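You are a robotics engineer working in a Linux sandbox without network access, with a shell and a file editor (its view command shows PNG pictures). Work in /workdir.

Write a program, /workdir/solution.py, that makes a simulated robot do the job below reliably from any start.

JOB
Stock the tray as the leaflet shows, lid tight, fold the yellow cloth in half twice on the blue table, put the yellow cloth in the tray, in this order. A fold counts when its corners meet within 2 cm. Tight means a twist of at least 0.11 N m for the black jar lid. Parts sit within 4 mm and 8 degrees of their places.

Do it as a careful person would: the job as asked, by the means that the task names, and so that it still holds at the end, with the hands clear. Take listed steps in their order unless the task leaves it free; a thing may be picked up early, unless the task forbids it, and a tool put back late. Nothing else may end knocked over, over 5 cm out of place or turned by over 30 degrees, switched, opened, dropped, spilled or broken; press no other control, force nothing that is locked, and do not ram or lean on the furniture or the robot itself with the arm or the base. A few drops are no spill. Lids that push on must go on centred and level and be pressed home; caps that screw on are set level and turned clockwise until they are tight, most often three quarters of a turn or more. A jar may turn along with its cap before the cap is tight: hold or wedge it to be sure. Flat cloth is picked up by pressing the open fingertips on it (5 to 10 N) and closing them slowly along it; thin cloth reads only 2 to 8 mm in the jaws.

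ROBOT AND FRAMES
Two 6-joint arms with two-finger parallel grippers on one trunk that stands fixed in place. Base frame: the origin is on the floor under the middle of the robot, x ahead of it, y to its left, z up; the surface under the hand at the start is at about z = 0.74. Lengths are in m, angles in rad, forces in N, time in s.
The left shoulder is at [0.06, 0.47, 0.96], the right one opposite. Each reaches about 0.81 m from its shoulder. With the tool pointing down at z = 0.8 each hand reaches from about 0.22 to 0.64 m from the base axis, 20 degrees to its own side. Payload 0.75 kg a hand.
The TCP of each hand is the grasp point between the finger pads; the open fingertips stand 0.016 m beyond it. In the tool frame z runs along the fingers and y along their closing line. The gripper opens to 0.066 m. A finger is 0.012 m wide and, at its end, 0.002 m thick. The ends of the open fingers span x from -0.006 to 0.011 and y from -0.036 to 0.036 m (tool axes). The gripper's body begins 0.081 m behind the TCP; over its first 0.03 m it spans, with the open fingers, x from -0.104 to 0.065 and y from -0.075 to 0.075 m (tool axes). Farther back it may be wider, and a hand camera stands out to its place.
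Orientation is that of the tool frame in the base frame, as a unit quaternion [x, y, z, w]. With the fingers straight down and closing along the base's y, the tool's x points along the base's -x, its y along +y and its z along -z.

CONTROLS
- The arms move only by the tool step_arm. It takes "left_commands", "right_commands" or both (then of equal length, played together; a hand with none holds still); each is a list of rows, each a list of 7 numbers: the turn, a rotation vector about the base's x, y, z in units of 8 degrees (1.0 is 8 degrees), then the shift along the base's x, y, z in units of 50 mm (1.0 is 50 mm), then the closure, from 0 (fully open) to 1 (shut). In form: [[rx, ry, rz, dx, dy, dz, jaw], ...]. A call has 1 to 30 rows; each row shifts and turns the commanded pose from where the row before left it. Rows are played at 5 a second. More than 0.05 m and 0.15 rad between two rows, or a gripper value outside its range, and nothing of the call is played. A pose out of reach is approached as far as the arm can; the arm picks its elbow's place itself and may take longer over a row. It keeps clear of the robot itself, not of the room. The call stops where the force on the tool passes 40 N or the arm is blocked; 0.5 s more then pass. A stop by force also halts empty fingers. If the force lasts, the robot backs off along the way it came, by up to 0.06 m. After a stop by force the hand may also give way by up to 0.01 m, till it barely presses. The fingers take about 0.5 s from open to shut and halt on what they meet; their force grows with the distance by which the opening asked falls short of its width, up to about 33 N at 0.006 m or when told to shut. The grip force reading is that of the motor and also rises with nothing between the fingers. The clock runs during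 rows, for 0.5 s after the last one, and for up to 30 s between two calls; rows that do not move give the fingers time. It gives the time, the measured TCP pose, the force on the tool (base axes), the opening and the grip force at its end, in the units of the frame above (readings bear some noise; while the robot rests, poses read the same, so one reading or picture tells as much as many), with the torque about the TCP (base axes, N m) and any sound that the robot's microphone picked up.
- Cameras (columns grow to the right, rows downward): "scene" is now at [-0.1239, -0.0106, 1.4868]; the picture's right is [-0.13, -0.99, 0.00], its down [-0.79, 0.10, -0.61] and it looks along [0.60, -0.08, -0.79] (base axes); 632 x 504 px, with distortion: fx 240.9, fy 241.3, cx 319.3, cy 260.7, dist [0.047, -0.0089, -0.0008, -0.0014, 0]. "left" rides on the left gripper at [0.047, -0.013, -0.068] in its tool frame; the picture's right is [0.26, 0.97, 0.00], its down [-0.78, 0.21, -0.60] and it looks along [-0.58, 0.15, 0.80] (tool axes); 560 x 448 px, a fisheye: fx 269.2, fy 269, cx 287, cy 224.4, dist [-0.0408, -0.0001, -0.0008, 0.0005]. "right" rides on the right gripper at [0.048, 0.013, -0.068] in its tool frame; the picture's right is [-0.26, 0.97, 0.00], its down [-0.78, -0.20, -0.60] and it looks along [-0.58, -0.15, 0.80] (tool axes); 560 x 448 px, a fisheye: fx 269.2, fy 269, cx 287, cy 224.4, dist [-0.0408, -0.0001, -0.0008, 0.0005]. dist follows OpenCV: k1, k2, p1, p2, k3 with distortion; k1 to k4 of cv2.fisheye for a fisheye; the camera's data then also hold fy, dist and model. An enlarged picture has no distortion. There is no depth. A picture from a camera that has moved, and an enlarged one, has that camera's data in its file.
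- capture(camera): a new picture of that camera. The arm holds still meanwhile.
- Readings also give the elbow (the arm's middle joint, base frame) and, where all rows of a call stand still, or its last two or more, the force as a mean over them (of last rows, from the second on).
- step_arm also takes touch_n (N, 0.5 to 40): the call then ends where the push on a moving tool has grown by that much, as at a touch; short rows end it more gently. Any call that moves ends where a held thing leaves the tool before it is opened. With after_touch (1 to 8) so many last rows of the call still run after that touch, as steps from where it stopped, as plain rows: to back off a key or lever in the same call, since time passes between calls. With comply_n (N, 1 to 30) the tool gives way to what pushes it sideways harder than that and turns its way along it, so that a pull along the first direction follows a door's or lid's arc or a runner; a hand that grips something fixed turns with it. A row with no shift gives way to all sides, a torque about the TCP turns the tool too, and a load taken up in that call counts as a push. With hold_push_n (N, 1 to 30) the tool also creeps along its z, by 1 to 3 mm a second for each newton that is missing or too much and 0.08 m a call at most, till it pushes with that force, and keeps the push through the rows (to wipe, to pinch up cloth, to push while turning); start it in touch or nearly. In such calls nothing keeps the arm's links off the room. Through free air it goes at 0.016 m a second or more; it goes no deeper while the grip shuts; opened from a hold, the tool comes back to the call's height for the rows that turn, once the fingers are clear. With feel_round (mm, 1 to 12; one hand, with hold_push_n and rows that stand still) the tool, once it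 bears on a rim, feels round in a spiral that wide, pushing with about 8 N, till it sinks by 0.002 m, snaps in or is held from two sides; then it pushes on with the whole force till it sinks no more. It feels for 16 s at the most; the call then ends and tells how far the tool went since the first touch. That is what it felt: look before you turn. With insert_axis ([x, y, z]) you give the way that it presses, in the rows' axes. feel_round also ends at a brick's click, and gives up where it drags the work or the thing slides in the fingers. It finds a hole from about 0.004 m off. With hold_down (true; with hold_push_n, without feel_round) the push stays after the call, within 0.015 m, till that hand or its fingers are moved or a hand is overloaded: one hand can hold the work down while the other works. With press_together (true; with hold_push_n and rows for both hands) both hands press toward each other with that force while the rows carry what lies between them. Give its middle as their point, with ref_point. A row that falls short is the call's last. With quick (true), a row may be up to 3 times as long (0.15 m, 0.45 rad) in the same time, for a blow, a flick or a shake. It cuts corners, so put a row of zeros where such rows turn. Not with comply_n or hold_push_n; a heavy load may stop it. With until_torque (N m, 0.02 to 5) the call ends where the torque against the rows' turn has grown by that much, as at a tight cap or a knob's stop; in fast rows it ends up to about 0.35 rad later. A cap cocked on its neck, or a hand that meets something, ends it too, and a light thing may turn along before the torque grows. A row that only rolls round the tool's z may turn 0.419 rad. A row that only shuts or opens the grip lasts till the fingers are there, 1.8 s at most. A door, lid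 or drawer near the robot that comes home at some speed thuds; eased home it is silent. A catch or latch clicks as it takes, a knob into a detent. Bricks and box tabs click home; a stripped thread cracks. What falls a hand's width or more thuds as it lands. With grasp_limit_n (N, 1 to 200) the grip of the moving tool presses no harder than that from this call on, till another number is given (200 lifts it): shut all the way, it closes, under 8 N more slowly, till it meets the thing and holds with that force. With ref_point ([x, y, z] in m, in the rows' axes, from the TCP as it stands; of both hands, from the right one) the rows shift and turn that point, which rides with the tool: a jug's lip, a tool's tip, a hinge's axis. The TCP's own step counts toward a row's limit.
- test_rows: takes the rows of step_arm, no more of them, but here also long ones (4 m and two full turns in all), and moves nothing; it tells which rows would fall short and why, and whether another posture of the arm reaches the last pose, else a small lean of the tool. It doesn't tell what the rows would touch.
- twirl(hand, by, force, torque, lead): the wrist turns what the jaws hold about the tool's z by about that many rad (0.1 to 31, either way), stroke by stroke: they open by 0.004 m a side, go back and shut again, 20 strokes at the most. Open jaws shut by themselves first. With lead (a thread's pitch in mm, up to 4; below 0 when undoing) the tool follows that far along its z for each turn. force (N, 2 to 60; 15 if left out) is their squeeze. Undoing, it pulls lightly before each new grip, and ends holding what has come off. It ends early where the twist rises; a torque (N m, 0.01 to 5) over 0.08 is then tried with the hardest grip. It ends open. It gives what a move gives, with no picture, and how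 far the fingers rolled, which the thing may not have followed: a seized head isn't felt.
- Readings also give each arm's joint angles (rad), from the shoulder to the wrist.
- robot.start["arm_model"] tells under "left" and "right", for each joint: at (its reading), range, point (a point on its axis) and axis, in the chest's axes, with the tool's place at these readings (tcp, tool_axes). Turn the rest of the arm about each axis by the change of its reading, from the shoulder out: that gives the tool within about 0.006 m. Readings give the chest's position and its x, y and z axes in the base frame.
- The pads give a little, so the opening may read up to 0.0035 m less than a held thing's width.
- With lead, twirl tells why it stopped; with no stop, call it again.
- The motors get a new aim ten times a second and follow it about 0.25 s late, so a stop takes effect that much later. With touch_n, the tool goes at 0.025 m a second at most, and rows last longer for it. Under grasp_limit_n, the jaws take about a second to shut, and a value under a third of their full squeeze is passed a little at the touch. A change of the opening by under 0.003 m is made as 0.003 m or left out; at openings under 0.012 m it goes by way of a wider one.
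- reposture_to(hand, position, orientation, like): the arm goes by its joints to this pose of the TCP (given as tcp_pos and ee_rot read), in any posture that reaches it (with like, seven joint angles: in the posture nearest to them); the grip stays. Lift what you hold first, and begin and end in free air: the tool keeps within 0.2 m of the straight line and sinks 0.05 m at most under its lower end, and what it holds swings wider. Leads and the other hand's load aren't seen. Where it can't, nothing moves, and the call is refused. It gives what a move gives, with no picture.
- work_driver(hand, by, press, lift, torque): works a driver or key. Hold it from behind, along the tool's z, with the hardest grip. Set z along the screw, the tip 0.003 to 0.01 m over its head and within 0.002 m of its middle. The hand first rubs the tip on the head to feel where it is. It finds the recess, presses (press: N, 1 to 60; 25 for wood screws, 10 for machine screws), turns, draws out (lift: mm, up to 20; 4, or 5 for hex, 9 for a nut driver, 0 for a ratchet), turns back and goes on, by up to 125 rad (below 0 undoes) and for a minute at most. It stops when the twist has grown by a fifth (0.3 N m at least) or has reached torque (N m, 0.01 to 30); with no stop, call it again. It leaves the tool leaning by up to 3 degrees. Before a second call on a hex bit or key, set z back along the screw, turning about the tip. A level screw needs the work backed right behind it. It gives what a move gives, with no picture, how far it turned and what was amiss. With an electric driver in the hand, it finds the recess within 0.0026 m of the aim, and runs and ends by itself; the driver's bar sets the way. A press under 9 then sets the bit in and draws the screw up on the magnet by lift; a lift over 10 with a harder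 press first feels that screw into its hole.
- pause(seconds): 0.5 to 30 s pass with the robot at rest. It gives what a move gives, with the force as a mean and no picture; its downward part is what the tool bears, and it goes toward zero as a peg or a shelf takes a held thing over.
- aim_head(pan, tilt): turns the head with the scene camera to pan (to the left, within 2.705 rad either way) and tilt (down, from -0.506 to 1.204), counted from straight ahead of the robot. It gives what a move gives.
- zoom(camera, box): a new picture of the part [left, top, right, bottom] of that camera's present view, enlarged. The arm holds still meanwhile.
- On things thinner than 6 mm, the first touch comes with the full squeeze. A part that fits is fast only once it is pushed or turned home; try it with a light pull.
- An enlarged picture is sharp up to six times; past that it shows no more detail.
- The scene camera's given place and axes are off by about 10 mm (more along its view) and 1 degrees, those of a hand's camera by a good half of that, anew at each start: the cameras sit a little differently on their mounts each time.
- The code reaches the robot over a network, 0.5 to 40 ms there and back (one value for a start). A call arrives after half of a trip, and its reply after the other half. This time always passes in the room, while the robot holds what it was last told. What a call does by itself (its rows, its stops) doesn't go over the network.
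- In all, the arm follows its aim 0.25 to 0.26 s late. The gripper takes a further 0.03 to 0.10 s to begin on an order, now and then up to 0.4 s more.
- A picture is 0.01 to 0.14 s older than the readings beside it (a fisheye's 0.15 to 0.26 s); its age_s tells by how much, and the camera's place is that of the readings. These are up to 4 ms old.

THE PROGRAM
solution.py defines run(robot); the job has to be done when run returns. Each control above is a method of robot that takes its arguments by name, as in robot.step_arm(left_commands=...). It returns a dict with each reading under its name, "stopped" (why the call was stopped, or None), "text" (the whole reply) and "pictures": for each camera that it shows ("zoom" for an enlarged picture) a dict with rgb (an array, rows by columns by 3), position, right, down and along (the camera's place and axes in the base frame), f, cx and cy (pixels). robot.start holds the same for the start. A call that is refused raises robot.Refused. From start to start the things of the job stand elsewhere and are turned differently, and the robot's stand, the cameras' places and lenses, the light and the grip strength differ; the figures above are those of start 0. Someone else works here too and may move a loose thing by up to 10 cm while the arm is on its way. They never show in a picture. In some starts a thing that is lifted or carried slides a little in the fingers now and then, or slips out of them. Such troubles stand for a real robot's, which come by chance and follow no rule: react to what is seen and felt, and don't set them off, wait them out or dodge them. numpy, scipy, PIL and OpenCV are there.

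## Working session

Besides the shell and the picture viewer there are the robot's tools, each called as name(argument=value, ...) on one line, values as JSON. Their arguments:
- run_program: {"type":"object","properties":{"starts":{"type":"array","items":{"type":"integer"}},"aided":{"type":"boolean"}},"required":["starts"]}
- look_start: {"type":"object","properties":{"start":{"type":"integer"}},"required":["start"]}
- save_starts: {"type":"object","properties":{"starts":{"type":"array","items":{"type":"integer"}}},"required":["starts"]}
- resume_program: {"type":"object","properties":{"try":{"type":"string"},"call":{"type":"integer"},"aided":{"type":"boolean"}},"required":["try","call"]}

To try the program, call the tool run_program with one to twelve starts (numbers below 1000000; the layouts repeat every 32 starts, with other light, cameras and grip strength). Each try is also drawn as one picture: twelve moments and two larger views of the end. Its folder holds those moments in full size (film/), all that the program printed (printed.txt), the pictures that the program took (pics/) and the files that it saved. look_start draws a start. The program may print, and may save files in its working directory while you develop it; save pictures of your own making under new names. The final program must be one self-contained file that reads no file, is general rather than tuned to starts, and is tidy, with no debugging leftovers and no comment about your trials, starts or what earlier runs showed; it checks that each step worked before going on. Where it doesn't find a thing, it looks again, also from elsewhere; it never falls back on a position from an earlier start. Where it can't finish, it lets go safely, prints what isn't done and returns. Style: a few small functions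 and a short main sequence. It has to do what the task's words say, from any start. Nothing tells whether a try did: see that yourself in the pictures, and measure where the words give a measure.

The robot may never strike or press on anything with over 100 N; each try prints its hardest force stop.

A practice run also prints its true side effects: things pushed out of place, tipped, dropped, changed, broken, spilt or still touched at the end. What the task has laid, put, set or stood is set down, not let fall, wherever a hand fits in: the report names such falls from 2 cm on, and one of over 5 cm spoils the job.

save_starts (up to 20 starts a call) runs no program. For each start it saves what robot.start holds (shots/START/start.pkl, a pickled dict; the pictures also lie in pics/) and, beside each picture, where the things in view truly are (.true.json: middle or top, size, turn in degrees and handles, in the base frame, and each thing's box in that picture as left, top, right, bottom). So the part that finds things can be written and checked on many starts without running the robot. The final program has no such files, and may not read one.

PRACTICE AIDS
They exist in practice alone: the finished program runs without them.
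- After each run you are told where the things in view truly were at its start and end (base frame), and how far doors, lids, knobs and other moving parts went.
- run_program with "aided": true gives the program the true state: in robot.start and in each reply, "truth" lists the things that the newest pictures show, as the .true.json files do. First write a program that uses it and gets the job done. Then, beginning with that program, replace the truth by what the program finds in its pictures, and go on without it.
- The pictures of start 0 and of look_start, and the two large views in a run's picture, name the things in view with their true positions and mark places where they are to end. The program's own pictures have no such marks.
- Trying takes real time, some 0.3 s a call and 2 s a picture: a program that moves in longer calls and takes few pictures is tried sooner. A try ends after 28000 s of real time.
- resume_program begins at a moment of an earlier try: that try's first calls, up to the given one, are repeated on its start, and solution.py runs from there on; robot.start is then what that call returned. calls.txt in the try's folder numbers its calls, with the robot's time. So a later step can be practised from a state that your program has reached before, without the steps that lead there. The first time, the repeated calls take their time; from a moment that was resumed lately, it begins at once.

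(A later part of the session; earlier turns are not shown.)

View /tmp/m.png

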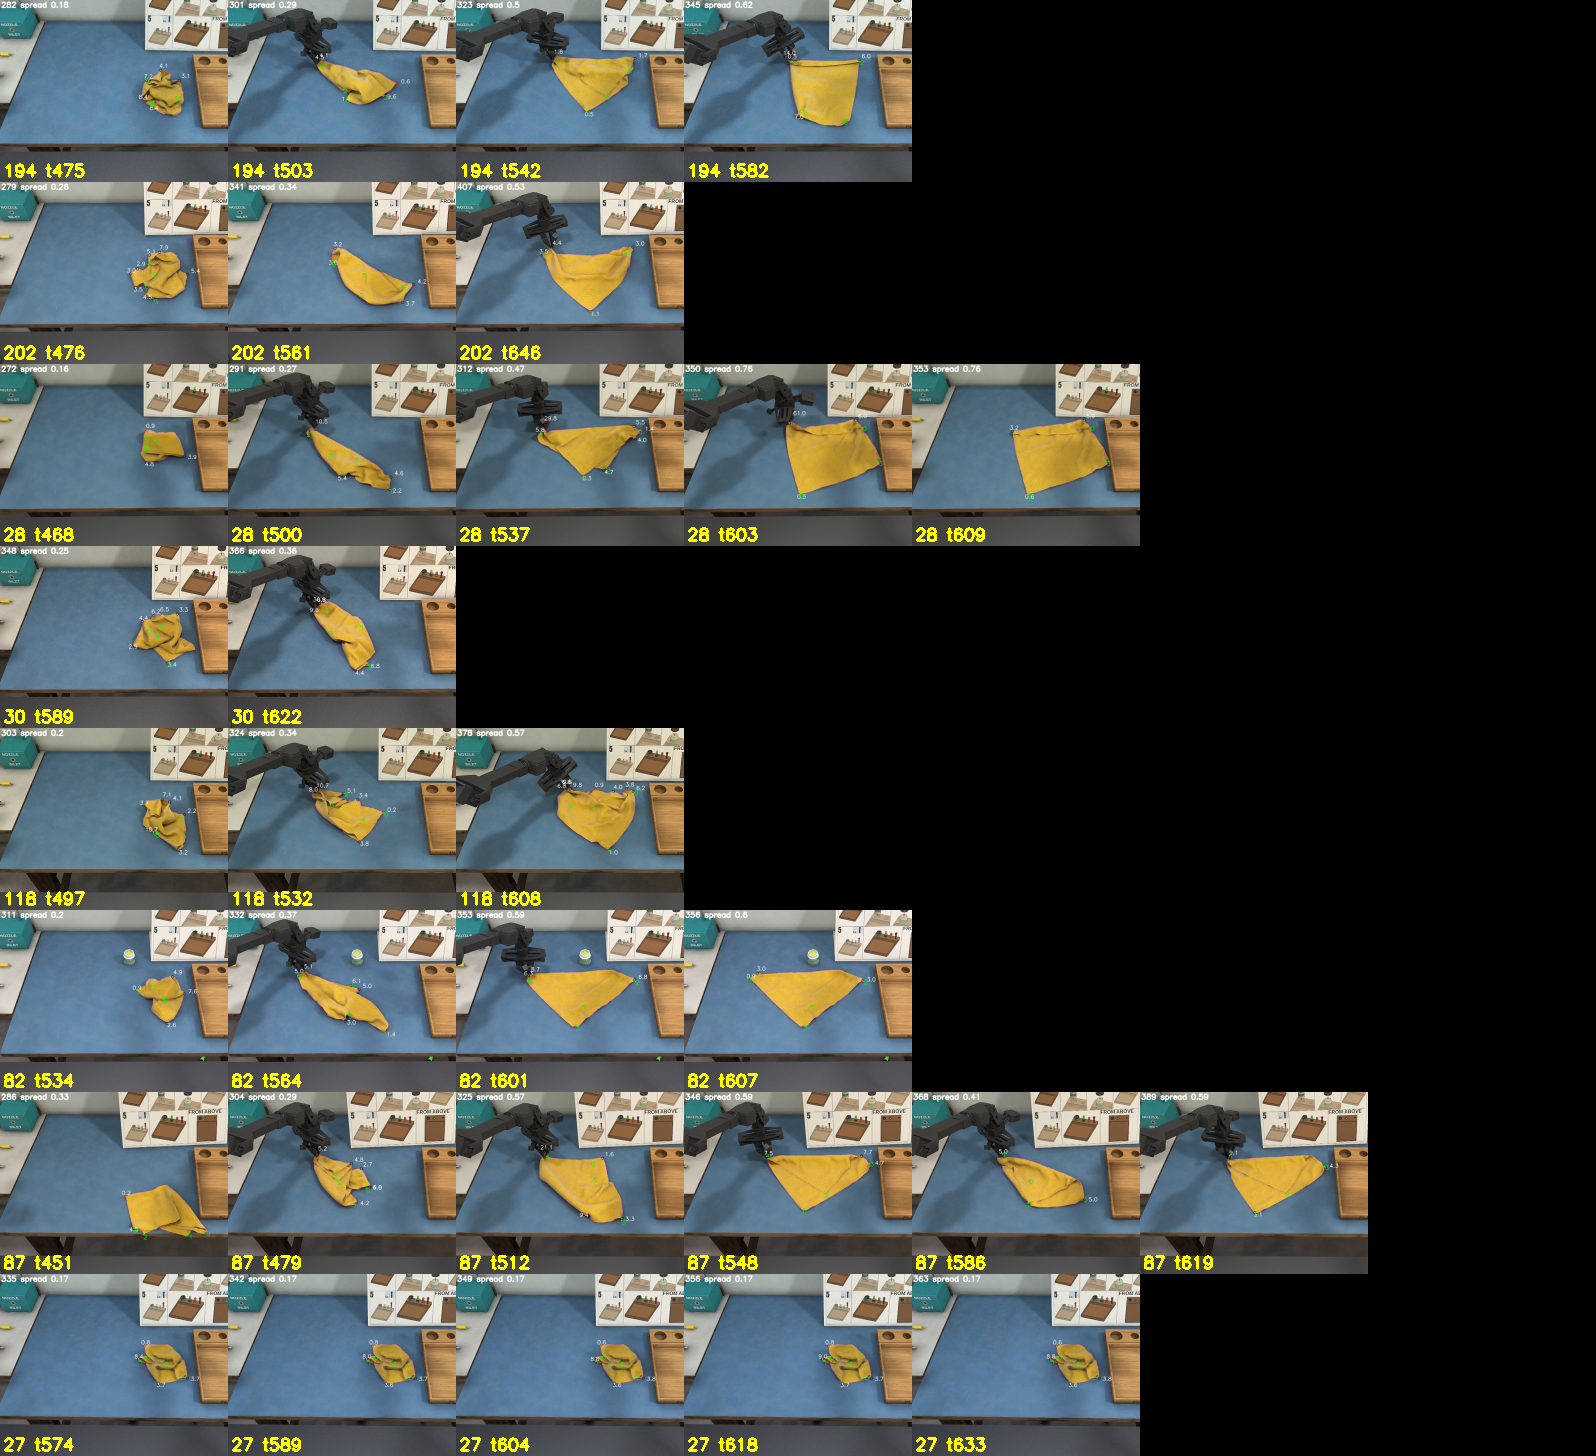

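```bash
cd /workdir; cat src/85_handling.py; cat src/90_main.py; cat build.py
```

```text
# ---------------------------------------------------------------- handling the cloth

SPANS = {1: 0.03, 4: 0.04}  # by layers: how far apart the fingers are set down for a pinch at the rim
# by layers and hand, for the ridge of a fold: the fingers' span, their inset from the side and their offset from the middle
RIDGES = {1: ((0.036, 0.022, 0), (0.036, 0.017, 0)), 2: ((0.04, 0.022, -0.0025), (0.036, 0.017, 0.004))}


class Pick(namedtuple("Pick", "cost spot pose span")):
    """A tool pose from which the fingers, set down a span apart, pinch the cloth at a spot."""

    def moved(self, by):
        return self._replace(pose=shifted(self.pose, by), spot=self.spot._replace(at=self.spot.at + by, rim=self.spot.rim + by))


def fingertips(arm):
    return apply(arm.pose, TIPS)


def level(point, height=0.0):
    return np.r_[point[:2], TABLE + height]


def holding(*arms):
    return all(arm.closure == 1 and arm.width > 0.0008 for arm in arms)


def heading_of(arm, turn=0.0):
    """The hand's heading after turning it by some degrees, as far as its wrist can roll all over the table."""
    ahead = bearing(arm.pose[:3, 3] - arm.shoulder)
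    heading = ahead + wrapped(bearing(np.cross(arm.pose[:3, 1], UP)) - ahead) + turn
    return np.clip(heading, -130 - 35 * arm.sign, 130 - 35 * arm.sign)


def reaching(arm, grip, least=0):
    """Tool pose for this pose of the fingertips, tilted outward as far as the reach needs."""
    axis = unit(np.cross(grip[:3, 3] - arm.shoulder, UP))
    poses = [nudged(grip, np.r_[0, 0, 0, np.radians(tilt) * axis]) @ frame(-TIPS) for tilt in range(least, 75, 3)]
    return next((pose for pose in poses if arm.stretch(pose) < REACH - 0.018), poses[-1])


def carry(grips, way, speed=0.2):
    """Take the cloth through the poses of the way, in which `grips` gives each hand's fingertips."""
    def misses(pose):
        return max(length(fingertips(arm) - (pose @ grip)[:3, 3]) for arm, grip in grips.items())

    for _ in range(3):  # near the end of its reach, an arm's own friction can stop a move
        stopped = together({arm: [reaching(arm, pose @ grip) for pose in way] for arm, grip in grips.items()}, speed)
        if not holding(*grips) or not stopped and misses(way[-1]) < 0.015:
            break
        way = way[np.argmin([misses(pose) for pose in way]):]
    if not holding(*grips) or misses(way[-1]) > 0.025:
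        raise Trouble("the cloth could not be carried")


def draw_along(arm, points, turn=0.0, speed=0.2):
    carry({arm: tool((0, 0, 0), heading_of(arm, turn))}, [frame(point) for point in points], speed)


def toe(lean):
    """A leaning finger stands on its corner."""
    return TIPS + (np.clip(lean / 800, -0.006, 0.007), 0, 0)


def pinching(bench, arm, spot, heading, lean, things):
    """A way to close the fingers over the rim at a spot, with the outer one on the table."""
    span, rise = SPANS[spot.layers], THICK * (spot.layers - 0.4)
    centre = frame(level(spot.at + (0.008 - span / 2) * spot.out, rise / 2), rise / span * np.cross(UP, spot.out))
    pose = centre @ tool((0, 0, 0), heading, lean) @ frame(-toe(lean))
    roll = abs(wrapped(heading - bearing(spot.at - arm.shoulder))) / 90
    cost = effort(arm, pose, span, things) if bench.on_table(spot.at + 0.008 * spot.out) else np.inf
    return Pick(cost + abs(lean) / 12 + roll ** 2 + max(arm.stretch(pose) - 0.57, 0) * 100, spot, pose, span)


def best_pinching(bench, arm, spots, headings=None, leans=(0, 10, 20, -10, -20, 28, 36)):
    things, best = bench.obstacles(), Pick(np.inf, None, None, None)
    for lean in leans:
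        for spot in spots if abs(lean) / 12 < best.cost else ():
            picks = [pinching(bench, arm, spot, heading, lean, things) for heading in headings or bearing(spot.out) + np.array([90, -90])]
            best = min(best, *picks, key=lambda pick: pick.cost)
    return best


def bearing_down(*arms, sliding=None, push=6):
    """Options of a move that presses straight down: the soft arms are aimed aslant, but not along a way of sliding."""
    aslant = sum(unit(arm.give(-UP)) for arm in arms)
    return {"hold_push_n": push, "insert_axis": unit(aslant if sliding is None else aslant - sliding * (sliding @ aslant)).tolist()}


def sweep(arm, spot):
    """Bear down on the open fingertips and close them, while the inner one keeps its place and the outer one the table."""
    arm.play(arm.rest(5), **bearing_down(arm))
    start, span, arm.drive[1] = arm.pose, arm.width, 1
    inward, rise = np.array([0, -np.sign(start[:3, 1] @ spot.out), 0]) / 2, THICK * (spot.layers - 0.4)
    pivot = frame(apply(start, TIPS + span * inward) + arm.give(-2 * spot.out))
    widths = np.linspace(span, 0, 10)
    rolls = [rise * (1 / max(width, 0.018) - 1 / max(span, 0.018)) * np.cross(UP, spot.out) for width in widths]
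    poses = [pivot @ frame(turn=roll) @ frame(turn=turn_of(start)) @ frame(-TIPS - width * inward) for width, roll in zip(widths, rolls)]
    rows, arm.closure = arm.rows(poses + poses[-1:], [1] * 11), 1.0
    rows = [row[:6] + [closure_for(width)] for row, width in zip(rows, [span, *widths])]
    stopped = arm.play(rows + arm.rest(2), **bearing_down(arm, sliding=spot.out))
    trace("sweep", arm.side, arm.width, "moved", np.round(1000 * (fingertips(arm) - apply(start, TIPS)), 1), "of", round(500 * span), arm.force, (stopped or "")[:40])  #DEV
    if arm.width > 0.012:
        arm.closure = closure_for(arm.width)


def pinch(bench, arm, pick):
    """Pinch the cloth up where the hand's camera finds the spot; gives whether the hand holds it."""
    for _ in range(3 * (pick.cost < np.inf)):
        arm.closure = closure_for(pick.span)
        bench.travel(arm, arm.within_reach(pick.pose @ frame((0, 0, -0.09))))
        radius = length(pick.spot.rim - pick.spot.at).max() + 0.06
        shift, miss = Outline(bench, arm.look(), pick.spot.at, radius, pick.spot.layers).shift_of(pick.spot)
        trace("spot", arm.side, pick.spot.at, np.round(shift * 1000), round(miss * 1000, 1))  #DEV
        if miss > 0.0045:
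            break
        pick = pick.moved(shift)
        arm.move(raised(pick.pose, 0.03))
        arm.lower(shifted(pick.pose, unit(arm.give(UP)) * (0.004 + 0.001 * pick.spot.layers)))
        for _ in range(2):
            if arm.closure < 1:
                sweep(arm, pick.spot)
        trace("off", np.round(1000 * (fingertips(arm) - apply(pick.pose, TIPS) + pick.span / 2 * pick.spot.out), 1))  #DEV
        arm.rise(0.008, grasp_limit_n=4 if pick.spot.layers == 1 else 200)
        arm.look(); trace("pinch", arm.side, pick.spot.at, round(bearing(pick.spot.out)), np.round(pick.pose[:3, 2], 2), "width", arm.width, 0, "tips", fingertips(arm), "truth", cloth_truth(arm), arm.reply[arm.side + "_grip_force"])  #DEV
        if holding(arm):
            return True
        pick = pick.moved(-0.006 * pick.spot.out)
        release(arm, width=pick.span)
    return False


def pinch_all(bench, picks):
    return all(pinch(bench, arm, pick) for arm, pick in picks.items())


def release(*arms, width=0.04, back=0.045):
    for arm in arms:
        arm.closure = closure_for(width)
    poses = {arm: raised(arm.pose, width / 2 * abs(arm.pose[2, 1])) for arm in arms}  # a tilted hand's lower finger sinks
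    together({arm: [pose] * 4 + [arm.within_reach(raised(pose @ frame(-back * UP), up)) for up in (0, 0.07)]
              for arm, pose in poses.items()}, 0.12, grasp_limit_n=200)


def put_down(bench):
    """Whatever the hands still hold of the cloth, lay it on the free table."""
    for arm in bench.arms[::-1]:
        if holding(arm) and not (arm is bench.right and holding(bench.left)):
            way = [level(fingertips(arm), 0.4), bench.spot(0.12, 0.15, 0.4), bench.spot(0.25, 0.22 + 0.1 * arm.sign, 0.04)]
            together({arm: [reaching(arm, tool(point, heading_of(arm))) for point in way]})
        release(arm)
        bench.park(arm)


def aside(bench, y, least):
    """How far from the tray to work so as to be at this y between the arms, but at least so far."""
    return max(y - bench.spot(0, 0)[1], least)


def between(bench):
    """The level pose between the two pinches whose y axis points from the right one to the left one."""
    left, right = map(fingertips, bench.arms)
    return frame((left + right) / 2, np.radians(bearing(left - right) - 90) * UP)


def over_edge(bench, y, *path):
    """Level poses at these distances behind the table's near edge and heights over it, y to the left of the tray."""
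    return [frame(bench.spot(x, y, z), turn_of(bench.desk)) for x, z in path]


def lay_out(bench, margin, drop):
    """Let the cloth hang from both hands by this drop before the table, draw it over the near edge and lower it."""
    yaw, span = bearing(bench.desk[:3, 0]), min(length(fingertips(bench.left) - fingertips(bench.right)), 0.34)
    turn, apart = wrapped(yaw - bearing(between(bench)[:3, 0])), np.clip((0.26 - span) * 5, 0, 0.5)
    trace("apart", round(span, 3), round(turn))  #DEV
    grips = {arm: frame((0, arm.sign * span / 2, 0), (-arm.sign * apart, 0, 0)) @ tool((0, 0, 0), heading_of(arm, turn) - yaw)
             for arm in bench.arms}
    start, way = between(bench), over_edge(bench, margin + span / 2, (0.07, drop + 0.05), (-0.03, drop + 0.03),
                                           (-0.03, drop - 0.05), (0.1, drop - 0.09), (drop - 0.025, 0.11))
    start[2, 3] = max(start[2, 3] + 0.1, TABLE + 0.14)
    carry(grips, [nudged(start, part * gap(start, way[0])) for part in np.linspace(0, 1, 5)] + way[1:2])
    carry(grips, way[2:], 0.12)
    things, paths = bench.obstacles(), {}
    for arm in bench.arms:
        poses = [reaching(arm, tool(level(fingertips(arm) + (0.12 - z) * 0.7 * bench.desk[:3, 0], z), heading_of(arm)))
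                 for z in np.arange(0.02, 0.1, 0.01)]
        paths[arm] = [next((pose for pose in poses if clearance(pose, 0.05, things) > 0.008), arm.pose)]
    together(paths, 0.12)


def bear_on(bench, poses, spans, push, **options):
    """Press on the cloth with the fingertips, so far apart, from these tool poses."""
    for (arm, pose), span in zip(poses.items(), spans):
        arm.closure = closure_for(span)
        bench.travel(arm, arm.within_reach(raised(pose, 0.05)))
        arm.move(arm.within_reach(raised(pose, 0.03)))
        arm.lower(raised(pose, 0.002))
    play_both({arm: arm.rest(5) for arm in poses}, **bearing_down(*poses, push=push), **options)
    for arm in poses:
        arm.drive[1] = 1
        trace("bear", arm.side, np.round(gap(poses[arm], arm.pose) * ([1e3] * 3 + [57] * 3), 1), arm.force)  #DEV


def lift(*arms):
    """Come up off the cloth: at first the arms only unbend."""
    poses = {arm: arm.pose for arm in arms}
    play_both({arm: arm.rows([shifted(arm.pose, 0.012 * unit(arm.give(UP)))], [2]) for arm in arms})
    together({arm: [arm.within_reach(raised(pose, 0.05))] for arm, pose in poses.items()}, 0.1)


def ridging(bench, arm, at, heading, least):
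    """The first lean from `least` on with which a hand can stand on a place of the cloth, and its pose there."""
    things = bench.obstacles()
    for lean in range(-least, -40, -4):
        pose = nudged(tool(at, heading, lean), (0, 0, 0, 0, 0.008, 0)) @ frame(-toe(lean))
        if effort(arm, pose, 0.04, things) < np.inf and arm.stretch(pose) < REACH - 0.012:
            return lean, pose
    raise Trouble("the cloth lies out of reach")


def gather(bench, poses, spans, layers):
    """Close the pressing fingers on the ridge that rises between them, and lift it; gives whether they hold it.

    A ridge that has missed a layer at the open left side is smoothed out again.
    """
    def jaws(widths):
        rows = {arm: [[0.0] * 6 + [max(closure_for(width), arm.closure)] for width in widths] for arm in poses}
        return play_both(rows, **bearing_down(*poses, push=8))

    bear_on(bench, poses, spans, 8)
    state(bench, "down", True)  #DEV
    for _ in range(3):  # the call may end early, where the ridge shifts in the fingers
        stopped = jaws([*np.arange(min(arm.width for arm in poses), 0, -0.004), 0, 0, 0])
        trace("closed", spans, [(a.side, a.width) for a in poses], (stopped or "")[:60])  #DEV
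        if not stopped:
            break
    if all((0.0025 if layers > 1 and arm is bench.left else 0.0008) < arm.width < 0.0095 for arm in poses):
        for arm in poses:
            arm.closure = 1.0
    else:
        jaws(np.arange(0.004, max(spans) + 0.008, 0.004))
    lift(*poses)
    state(bench, "risen" if holding(*poses) else "failed", True)  #DEV
    return holding(*poses)


# ---------------------------------------------------------------- spreading the cloth

# two tips and the picks to take them: none for a left hand that keeps its hold, only the left one's to fetch the right tip
Chord = namedtuple("Chord", "cost picks left right")


def trail(bench, over, out):
    """Lift the cloth over a place with the left hand, let it hang, and draw it out on the table; `out` is where the fingers close."""
    arm, way = bench.left, unit(bench.spot(0.3, 0.4) - bench.spot(0, 0))
    start = bench.spot(0.03, aside(bench, -0.135, 0.02))
    draw_along(arm, [level(fingertips(arm), 0.05), level(over, 0.25)])
    path = [(0.12, 0.48), (0, 0.48), (0.03, 0.44), (0.13, 0.39), (0.29, 0.23), (0.445, 0.04), (0.465, 0.02)]
    draw_along(arm, [level(start + far * way, z) for far, z in path], wrapped(2 * (bearing(way) - bearing(out))) / 2, 0.17)


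def shake_out(bench, outline, last):
    """Trail the cloth out by a tip, and give that tip's doubt. What lies farthest from the last hold is likely a corner."""
    tips, choices = list(outline.tips()), []
    fars = [0.2 if last is None else length(tip.at - last.at) for tip in tips]
    for tip, far in zip(tips, fars):
        pick = best_pinching(bench, bench.left, outline.spots(tip))
        doubt = min(tip.doubt, 1) if far > max(0.25, max(fars) - 0.02) else tip.doubt + 1
        choices.append((pick.cost / 4 + doubt + 5 * (far < 0.12), doubt, pick))
    for _, doubt, pick in sorted(choices, key=lambda c: c[0])[:4]:
        if pinch(bench, bench.left, pick):
            trail(bench, (pick.spot.at + outline.centre) / 2, pick.spot.out)
            return doubt
    raise Trouble("the cloth could not be picked up")


def hands_apart(one, other):
    return all(hand_distance(apply(inv(a) @ b, BODY), OPEN).min() > 0.02 for a, b in ((one, other), (other, one)))


def chords(bench, outline, last, known):
    """Pairs of places by which the cloth may hang open. What is `known` of a tip counts more than its looks."""
    left, right = bench.arms
    tips = [tip._replace(doubt=min([tip.doubt, 3] + [k.doubt for k in known + [last] if k and length(k.at - tip.at) < 0.06]))
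            for tip in outline.tips()]
    lefts = [({left: best_pinching(bench, left, outline.spots(tip))}, tip) for tip in tips] + [({}, last)] * holding(left)
    for fetching, tip in lefts[:len(tips)]:
        pick = best_pinching(bench, right, outline.spots(tip))
< truncated lines 289-290 >
...es())
            if far > 0.35 and last and length(other.at - last.at) < 0.06 and outline.share < 0.7:  # opposite corners would fold it in two
                side = best_pinching(bench, right, outline.beside(tip, 0.09))
                yield Chord(effort_left + side.cost / 4 + doubts + 2, {**picks, right: side}, other, tip._replace(doubt=3))
            if 0.18 < far < 0.35:
                cost = effort_left + np.clip(3 * (1 - outline.share), 0.3, 1.5) * doubts
                cost += abs(far - 0.305) / 0.04 + outline.bulge(tip.at, other.at) / 0.01 + 4 * (far < 0.28 and outline.share > 0.6)
                if not known:
                    yield Chord(cost + fetching[left].cost / 4 + 8, fetching, other, tip)
                if cost + pick.cost < np.inf and (other.at - tip.at) @ bench.desk[:3, 1] > -0.05:
                    if hands_apart(pick.pose, picks[left].pose if picks else left.pose):
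                        yield Chord(cost + pick.cost / 4, {**picks, right: pick}, other, tip)


def fetch(bench, chord):
    """Draw the tip in the left hand to where the right one can take it; gives the places of the chord's tips then."""
    arm, goal = bench.left, bench.spot(0.06, aside(bench, -0.1, 0.07))
    away = chord.left.at - goal
    turn = wrapped(2 * (bearing(away) - bearing(chord.picks[arm].spot.out))) / 2
    draw_along(arm, [level(fingertips(arm), 0.04), level(goal + 0.03 * unit(away), 0.04), level(goal, 0.015)], turn, 0.15)
    release(arm)
    return [chord.right._replace(at=goal), chord.left._replace(at=goal + unit(away) * min(length(away), 0.3))]


def free_edge(bench, outline, flaw):
    """The picks at the two ends of the cloth's near edge, if that lies flat, whole and within reach."""
    end = outline.end(-bench.desk[:3, 0], 0.06)
    trace("step", round(outline.share, 2), "end", round(end.width, 3), round(end.flaw, 3), round(bearing(end.pose[:3, 0])))  #DEV
    if outline.share > 0.6 and abs(end.width - SIDE) < 0.028 and end.flaw < flaw:
        picks = {arm: best_pinching(bench, arm, [outline.on_end(end, arm.sign)], [bearing(end.pose[:3, 0]) + 90 * arm.sign])
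                 for arm in bench.arms}
        return picks if all(pick.cost < np.inf for pick in picks.values()) else None


def lies_flat(bench, outline, flaw):
    """Whether the cloth lies open and square to the table, but for this flaw at a corner, where both hands reach its middle."""
    quad = outline.quad()
    x, y, _ = quad.pose[:3, 3] - bench.spot(0.195, aside(bench, 0.06, 0.2))
    trace("flat", np.round(quad.sides * 1000), np.round(quad.flaws * 1000), round(x, 3), round(y, 3), round(bearing(quad.pose[:3, 0])))  #DEV
    return (np.abs(quad.sides - SIDE + 0.003).max() < 0.01 and quad.flaws.max() < flaw and abs(x) < 0.026 and abs(y) < 0.05
            and abs(bearing(quad.pose[:3, 0]) - bearing(bench.desk[:3, 0])) < 10)


def touching(bench, arm, *places):
    """The ways to have the shut fingertips on these places: the effort and the tool poses of each."""
    things = bench.obstacles()
    ways = [[reaching(arm, tool(place, heading), 12) for place in places] for heading in range(0, 360, 30)]
    return [(cost, way) for way in ways if (cost := sum(effort(arm, pose, 0, things) for pose in way)) < np.inf]


def smooth(bench, quad):
    """Stroke the worst dog-ear flat while the other hand holds the cloth down; gives whether the hands reached it."""
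    k = quad.flaws.argmax()
    (arm, holder), corner, out = bench.arms[::1 if k < 2 else -1], quad.corners[k], quad.pose[:3, :3] @ towards(45 + 90 * k)
    strokes = touching(bench, arm, corner - (0.03 + 1.5 * quad.flaws[k]) * out, corner + 0.004 * out)
    holds = touching(bench, holder, corner - 0.26 * out)
    ways = [(cost + more, *stroke, hold) for cost, stroke in strokes for more, (hold,) in holds if hands_apart(stroke[0], hold)]
    trace("smooth", k, len(strokes), len(holds), len(ways))  #DEV
    if ways:
        _, start, end, hold = min(ways, key=lambda way: way[0])
        bear_on(bench, {holder: hold}, [0], 10, hold_down=True)
        bear_on(bench, {arm: start}, [0], 6)
        arm.move(raised(end, fingertips(arm)[2] - corner[2]), speed=0.008, **bearing_down(arm, sliding=out))
        lift(arm)
        lift(holder)
    return bool(ways)


def spread(bench):
    """Open the cloth out until it lies flat before the robot; gives its outline."""
    left, doubt, lays, flaw, known = bench.left, 3, 0, 0.0115, []
    for _ in range(40):
        last = Tip(level(fingertips(left)), None, doubt) if holding(left) else None
        bench.park(*[arm for arm in bench.arms if not holding(arm)])
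        outline = see_cloth(bench)
        snap(bench, "spread", outline)  #DEV
        if not last and outline.share > 0.85 and lies_flat(bench, outline, 0.04):
            outline = see_closely(bench, outline.centre, 1)
            if lies_flat(bench, outline, flaw):
                return outline
            flaw += 0.003  # a kink that has set may never come out
            if outline.quad().flaws.max() > flaw and smooth(bench, outline.quad()):
                continue
        edge = free_edge(bench, outline, np.clip(0.01 + 0.008 * lays, 0.02, 0.036)) if lays < 8 else None
        if edge and last:
            release(left)
            continue
        good = [chord for chord in chords(bench, outline, last, known) if chord.cost < 16] if not edge and lays < 6 else []
        chord, known = min(good, key=lambda chord: chord.cost, default=None), []
        trace("chord", *((round(chord.cost, 1), {a.side: p.spot.at.round(2)[:2] for a, p in chord.picks.items()}, round(chord.left.doubt, 1), round(chord.right.doubt, 1)) if chord else ()))  #DEV
        picks = chord.picks if chord else edge
        if holding(left) and (not picks or left in picks):
            release(left)
            if not picks:
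                bench.park()
                outline = see_cloth(bench)
        if not picks:
            doubt, lays = shake_out(bench, outline, last), 0
        elif not pinch_all(bench, picks):
            release(*picks)
            lays += 1.5
        elif bench.right not in picks:
            known, lays = fetch(bench, chord), lays + 0.5
        else:
            margin, drop = (0.085, 0.29) if edge or chord.right.doubt < 2 or outline.share > 0.7 else (0.1, 0.26)
            lay_out(bench, aside(bench, -0.08, margin), drop)
            release(*bench.arms[not edge:])
            doubt, lays = 0.5 + (0 if edge else chord.left.doubt), lays + 1
    raise Trouble("the cloth could not be spread out")


# ---------------------------------------------------------------- folding the cloth

def mismatch(outline, turned=0):
    """How far apart a fold's corners lie, going by its sides; its crease is turned so many quarters from the far side."""
    crease, left, open_side, right = np.roll(outline.quad().sides, turned)
    return np.hypot(2 * max(left - 0.158, right - 0.16, 0), max(open_side - crease - 0.003, 0))


def fold(bench, outline):
    """Lift the cloth along its middle so that its halves hang together, and draw it over the near edge onto the table."""
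    first = outline.layers == 1
    spans, insets, offsets = np.transpose(RIDGES[outline.layers])
    for wider in 0, 0.004, 0.007, 0.002:
        quad = outline.quad()
        half, yaw = (quad.sides[0] + quad.sides[2]) / 4, bearing(quad.pose[:3, 0])
        stands = {arm: ridging(bench, arm, apply(quad.pose, (x, arm.sign * (half - inset), 0)), yaw + 90 * arm.sign, 8 if first else 18)
                  for arm, inset, x in zip(bench.arms, insets, offsets)}
        if gather(bench, {arm: pose for arm, (_, pose) in stands.items()}, spans + wider, outline.layers):
            break
        release(*bench.arms)
        outline = see_closely(bench, outline.centre, outline.layers)
    else:
        raise Trouble("the cloth could not be lifted along its middle")
    apart = (fingertips(bench.left) - fingertips(bench.right)) @ quad.pose[:3, 1]
    grips = {arm: tool((0, arm.sign * apart / 2, 0), 90 * arm.sign, lean) for arm, (lean, _) in stands.items()}
    y = aside(bench, 0.06, 0.2) if first else aside(bench, 0.0, 0.125)
    carry(grips, [raised(quad.pose, 0.17), *over_edge(bench, y, (0.07, 0.2), (-0.03, 0.19))], 0.15)
    carry(grips, over_edge(bench, y, (-0.03, 0.075), (0.04, 0.06), (0.15, 0.055), (0.172, 0.04), (0.185, 0.018 + 0.003 * outline.layers)), 0.11)
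    release(*grips, width=0.035, back=0.03)
    return see_closely(bench, bench.spot(0.11, y), 2 * outline.layers)


def turn_strip(bench, outline):
    """Draw the strip round under two fingertips, till its right end faces the robot."""
    start = outline.quad().pose
    goal = frame(bench.spot(0.185, aside(bench, 0.045, 0.125), start[2, 3] - TABLE), turn_of(bench.desk) - np.pi / 2 * UP)
    grips = {arm: tool((0.035 * arm.sign, 0.12 * arm.sign, 0), 130 - 40 * arm.sign) for arm in bench.arms}
    bear_on(bench, {arm: reaching(arm, start @ grip) for arm, grip in grips.items()}, (0, 0), 6)
    way = [nudged(start, gap(start, goal) * np.repeat([min(1.4 * part, 1), part], 3)) for part in np.linspace(0, 1, 7)[1:]]
    spots = {arm: shifted(grip, apply(inv(start), fingertips(arm)) - grip[:3, 3]) for arm, grip in grips.items()}
    together({arm: [reaching(arm, pose @ grip) for pose in way] for arm, grip in spots.items()}, 0.11,
             **bearing_down(*grips, sliding=np.eye(3)[0]))
    lift(*grips)
    return see_closely(bench, goal[:3, 3], 2)


def stow(bench, outline):
    """Draw the folded cloth by its last crease round and over the tray's wall, so that its layers stay flat."""
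    arm, (left, _, _, right) = bench.right, outline.quad().corners
    spot = outline.spot((left + right) / 2, unit(np.cross(left - right, UP)))
    if not pinch(bench, arm, best_pinching(bench, arm, [spot], [bearing(spot.out) + 90], (12, 20, 28, 36, 44))):
        raise Trouble("the folded cloth could not be picked up")
    state(bench, "stow1")  #DEV
    well, height = bench.tray.pose @ frame((*Tray.WELL, 0)), 0.055
    (x, y, _), yaw = apply(inv(well), spot.at - SIDE / 4 * spot.out), np.radians(wrapped(bearing(spot.out) - bearing(well[:3, 0])))
    way = [frame((x + 0.075 * np.sin(a), y - 0.05 + 0.05 * np.cos(a), 0.04), (yaw * (1 - a / 1.57) - a) * UP) for a in np.linspace(0, 1.57, 6)]
    way = way[:3] + [raised(pose, 0.015) for pose in way[3:]] + [frame((0, y, z), -1.57 * UP) for y, z in ((0.03, height), (-0.005, 0.02))]
    for part in (way[:2], way[2:]):
        carry({arm: tool((SIDE / 4 - 0.032, 0, 0), 90, 12)}, [well @ pose for pose in part], 0.08)
    release(arm, width=0.05)
    return see_closely(bench, well[:3, 3], 4, in_tray=True)


def take_back(bench):
    """If the cloth is in the tray, bring it back onto the table."""
    for span in (0.03, 0.04, 0.024, 0.035):
        try:
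            middle = see_closely(bench, apply(bench.tray.pose, (*Tray.WELL, 0)), 4, in_tray=True).centre
        except Trouble:
            return
        if gather(bench, {bench.right: ridging(bench, bench.right, middle, 90, 0)[1]}, [span], 1):
            put_down(bench)

# ---------------------------------------------------------------- the job

PATIENCE = 3000  # the robot's time after which the cloth is not begun anew


def set_up(bench):
    bench.park()
    bench.find_tray()
    bench.calibrate()
    bench.map_table()


def fold_twice(bench, limit):
    """Spread the cloth, fold it twice and stow it; gives the mismatch of its corners. A fold beyond the limit is given up."""
    def checked(miss, limit):
        trace("mismatch", round(1000 * miss), limit)  #DEV
        if miss > limit and bench.time < PATIENCE:
            raise Trouble("the cloth's corners do not meet")
        return miss

    strip = fold(bench, spread(bench))
    checked(mismatch(strip), limit)
    packet = fold(bench, turn_strip(bench, strip))
    return max(checked(mismatch(packet), limit), checked(mismatch(stow(bench, packet), 1), limit + 0.01))


def fold_and_stow(bench):
    """Whatever goes wrong with the cloth, bring it back onto the table and begin again."""
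    bench.heap = bench.heap[:0]
    for attempt in range(8):
        try:
            if attempt:
                put_down(bench)
                take_back(bench)
            checkpoint(bench, "cloth")  #DEV
            miss = fold_twice(bench, 0.024 + 0.003 * attempt)
            return print(f"The cloth is in the tray; its corners seem {1000 * miss:.0f} mm apart" + ", too far" * bool(miss > 0.02))
        except (Trouble, ValueError, bench.robot.Refused) as trouble:
            trace("trouble", trouble); snap(bench, "trouble")  #DEV
            if attempt == 7 or bench.time > PATIENCE:
                raise


def run(robot):
    robot = Rec(robot)  #DEV
    bench = Bench(robot)
    jar, lid, *others = bench.parts
    steps = [("find the tray", set_up), ("stock the jar", stock, jar), ("set its lid on", stock, lid), ("tighten the lid", tighten, lid),
             *[("stock the " + part.name, stock, part) for part in others], ("fold the cloth and put it in the tray", fold_and_stow)]
    while steps:
        _, step, *things = steps[0]
        try:
            step(bench, *things)
        except (Trouble, ValueError, robot.Refused) as trouble:
            print(f"Stopped: {trouble}. Not done: " + "; ".join(name for name, *_ in steps))
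            return put_down(bench)
        trace("done", steps[0][0]); report() if "stick" in steps[0][0] else 0; checkpoint(bench, "step")  #DEV
        steps.pop(0)
"""joins src/*.py; `python3 build.py` gives the final program, `python3 build.py exp/x.py` a practice program"""
import sys,glob,re
text=''.join(open(f).read() for f in sorted(glob.glob('/workdir/src/*.py')))
if len(sys.argv)>1:
    text+='\n\n'+open('/workdir/dev/harness.py').read()+'\n\n'+open(sys.argv[1]).read()
    if len(sys.argv)>2:
        import base64,pickle
        states=[]
        for a in sys.argv[2:]:
            folder,calls=a.split(':'); calls=[int(c) for c in calls.split(',')]
            for call in calls:
                st=[f for f in sorted(glob.glob(f'/workdir/runs/{folder}/*.state')) if int(f.split('/')[-1][:4])<=call][-1]
                f=open(f'/workdir/runs/{folder}/log.pkl','rb'); closure={}
                while True:
                    try: n,name,kw,q=pickle.load(f)
                    except EOFError: break
                    if n>call: break
                    for side in('left','right'):
                        if side+'_commands' in kw: closure[side]=kw[side+'_commands'][-1][6]
                    if 'time' in q: t=q['time']
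                states.append((t,call,closure,base64.b64encode(open(st,'rb').read()).decode()))
        text+='\nSTATES=%r\n'%states
    open('/workdir/solution.py','w').write(text)
    open('/workdir/dev/sol.py','w').write(text)
else:
    text=''.join(l for l in text.splitlines(True) if not l.rstrip().endswith('#DEV')).rstrip()+'\n'
    open('/workdir/solution.py','w').write(text)
compile(text,'solution.py','exec')
```

```bash
cd /workdir; cat src/80_cloth.py
```

```text
# ---------------------------------------------------------------- seeing the cloth

SIDE, THICK = 0.32, 0.002  # of the square cloth

Spot = namedtuple("Spot", "at out layers rim")  # a place on the rim, the way out from there, and the rim round it
Tip = namedtuple("Tip", "at sides doubt")  # the doubt is under 1.5 for a true corner lying flat
End = namedtuple("End", "pose width flaw")  # x points out of a square end; the flaw is how far it is from square
# corners from the far left one on, anticlockwise; the sides that end in them; how far the cloth keeps from each corner
Quad = namedtuple("Quad", "pose corners sides flaws")


class Outline:
    """The cloth's outline in one picture, on the table or else in the tray."""

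    def __init__(self, bench, view, centre=(0.53, 0.1), radius=0.46, layers=1, in_tray=False):
        grid = plane_grid(np.subtract(centre[:2], radius), np.add(centre[:2], radius), 0.001,
                          TABLE + THICK * layers + Tray.FLOOR * in_tray)
        pixels = view.project(grid)
        rgb = sample(view.plain, pixels)
        yellow = rgb @ ((-1.2, 2.4, -1.2) if in_tray else (1, 1, -2)) / (rgb.sum(-1) + 15) > 0.13
        zone = bench.tray.covers(grid - (0.012, 0, 0), 0.014)
        shown = view.contains(pixels) & (zone if in_tray else bench.on_table(grid, 0.002) & ~zone)
        yellow = cv2.morphologyEx(np.uint8(yellow & shown & (rgb.sum(-1) > 75)), cv2.MORPH_OPEN, np.ones((2, 2)), anchor=(0, 0))
        rims = cv2.findContours(largest(yellow > 0), cv2.RETR_EXTERNAL, cv2.CHAIN_APPROX_NONE)[0]
        if not rims or len(rims[0]) < (200 if in_tray else 100):
            raise Trouble("the cloth was not found")
        j, i = rims[0][:, 0].T
        self.share, self.centre = cv2.contourArea(rims[0]) / 1e6 / SIDE ** 2, grid[i, j].mean(0)
        free = cv2.erode(np.uint8(shown), np.ones((5, 5)), borderValue=0)[i, j] & ~view.hidden(grid[i, j])
        along = np.cumsum(np.r_[0, length(np.diff(cv2.blur(grid[i, j], (1, 5)), axis=0))])
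        even = np.searchsorted(along, np.arange(0, along[-1], 0.001))
        self.points, self.free, self.view, self.layers = grid[i, j][even], free[even] > 0, view, layers

    def tips(self):
        """The outline's pointed places."""
        points = self.points
        before, after = np.roll(points, 12, 0) - points, np.roll(points, -12, 0) - points
        sharp = (unit(before) * unit(after)).sum(1)
        peaks = sharp == np.max([np.roll(sharp, k) for k in range(-10, 11)], 0)
        for k in np.flatnonzero(peaks & (sharp > -0.7) & (np.cross(before, after)[:, 2] < 0)):
            arms = [(k + way * np.arange(4, 24)) % len(points) for way in (1, -1)]
            if self.free[np.concatenate(arms)].all():
                middles = np.array([points[arm].mean(0) for arm in arms])
                sides = unit([np.linspace(-1, 1, len(arm)) @ (points[arm] - points[k]) for arm in arms])
                bent = max(np.cross(points[arm] - middle, side)[:, 2].std() for arm, middle, side in zip(arms, middles, sides))
                meet = middles[0] + sides[0] * np.linalg.lstsq(sides.T * [1, -1], middles[1] - middles[0], rcond=None)[0][0]
                blunt, angle = length(points - meet).min(), np.degrees(np.arccos(np.clip(sides[0] @ sides[1], -1, 1)))
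                at = meet if blunt < 0.003 else points[k]
                doubt = max(blunt + 2 * bent - 0.003, 0) / 0.002 + abs(angle - 90) / 10 + self.creases(at, sides)
                yield Tip(at, sides, doubt)

    def creases(self, at, sides):
        """How strongly shadows of folds or other layers show just inside a tip."""
        patch = at + plane_grid((0.004, 0.004), (0.036, 0.036), 0.001, 0)[..., :2] @ sides
        shade = np.log(blur(sample(self.view.rgb, self.view.project(patch))[..., :2].sum(-1), 1.5) + 1)
        return np.clip((np.percentile(np.hypot(*np.gradient(shade)), 95) - 0.01) / 0.015, 0, 2.5)

    def spot(self, at, out, around=0.045):
        return Spot(at, out, self.layers, self.points[length(self.points - at) < around][::round(around / 0.015)])

    def spots(self, tip):
        """The two places beside a tip where the fingers can close along one of its sides."""
        wide = max(abs(np.cross(*tip.sides)[2]), 0.6)
        return [self.spot(tip.at + 0.011 / wide * edge, -side) for edge, side in (tip.sides, tip.sides[::-1])]

    def on_end(self, end, side):
        """The place on a square end beside its left (1) or right (-1) corner, clear of a dog-ear."""
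        corner = apply(end.pose, (0, -side * end.width / 2, 0))
        inset = max(0.017, 0.006 + 1.4 * length(self.points - corner).min())
        return self.spot(corner + side * inset * end.pose[:3, 1], end.pose[:3, 0])

    def beside(self, tip, far):
        """The two places on the rim this far from a tip."""
        k = length(self.points - tip.at).argmin()
        runs = [self.points[(k + round(way * far * 1000) + np.array([-15, 0, 15])) % len(self.points)] for way in (1, -1)]
        return [self.spot(at, unit(np.cross(after - before, UP))) for before, at, after in runs]

    def bulge(self, start, end):
        """How far the rim keeps from the straight line between two of its places."""
        return cKDTree(self.points).query(np.linspace(start, end, 12)[2:-2])[0].max()

    def shift_of(self, spot):
        """How far the rim round a spot has to be shifted to lie on this outline, and how well it then does."""
        shifts = plane_grid((-0.03, -0.03), (0.03, 0.03), 0.001, 0).reshape(-1, 3)
        rim = spot.rim[self.view.contains(self.view.project(spot.rim))]
        misses = np.minimum(cKDTree(self.points).query(rim + shifts[:, None])[0], 0.006).mean(1)
        best = (misses + 0.02 * length(shifts)).argmin()
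        return shifts[best], misses[best]

    def end(self, out, depth=0.1):
        """The best fit of a square end that faces about this way."""
        fits = []
        for turn in np.radians(bearing(out) + np.arange(-40, 40.1, 0.5)):
            x, y, _ = apply(frame(turn=-turn * UP), self.points).T
            x, y = x[x > x.max() - depth], y[x > x.max() - depth]
            front, left, right = (np.median(v[v > v.max() - 0.015]) for v in (x, y, -y))
            misses = np.abs([x - front, y - left, y + right]).min(0)
            pose = frame(turn=turn * UP) @ frame((front, (left - right) / 2, self.centre[2]))
            fits.append((np.minimum(misses, 0.008).mean(), pose, left + right))
        _, pose, width = min(fits, key=lambda fit: fit[0])
        edge = [(0, y, 0) for y in np.linspace(-width, width, 30) / 2] + [(-0.035, y / 2, 0) for y in (-width, width)]
        return End(pose, width, cKDTree(self.points).query(apply(pose, edge))[0].max())

    def quad(self):
        """The four straight sides that fit the outline best."""
        middle, _, angle = cv2.minAreaRect(np.float32(self.points[:, :2]))
        lines = []
        for turn in np.radians(wrapped(4 * angle) / 4 + np.arange(0, 360, 90)):
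            out, along, _ = apply(inv(frame((*middle, 0), turn * UP)), self.points).T
            out[abs(along) > 0.8 * along.max()] = -1
            side = self.points[out > out.max() - 0.04, :2]
            dx, dy, x, y = cv2.fitLine(np.float32(side * 1000), cv2.DIST_WELSCH, 0, 0.01, 0.001).ravel()
            lines.append((dy, -dx, (dx * y - dy * x) / 1000))
        meets = np.cross(lines, np.roll(lines, -1, 0)).astype(float)
        corners = meets / meets[:, 2:] * (1, 1, self.centre[2])
        pose = frame(corners.mean(0), np.radians(bearing([1, -1, -1, 1] @ corners)) * UP)
        return Quad(pose, corners, length(corners - np.roll(corners, 1, 0)), cKDTree(self.points).query(corners)[0])


def see_cloth(bench):
    return Outline(bench, bench.look(bench.spot(0.2, 0.3), 0.33))


def see_closely(bench, centre, layers, in_tray=False):
    """The outline of the flat or folded cloth that lies round this centre."""
    bench.park()
    outline = Outline(bench, bench.look(centre, 0.21 if layers < 4 else 0.14), centre, 0.3, layers, in_tray)
    quad = outline.quad(); trace("quad", layers, np.round(quad.sides * 1000), np.round(quad.flaws * 1000), quad.pose[:3, 3], round(bearing(quad.pose[:3, 0]), 1)); state(bench, "seen%d" % (layers + in_tray))  #DEV
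    return outline
```

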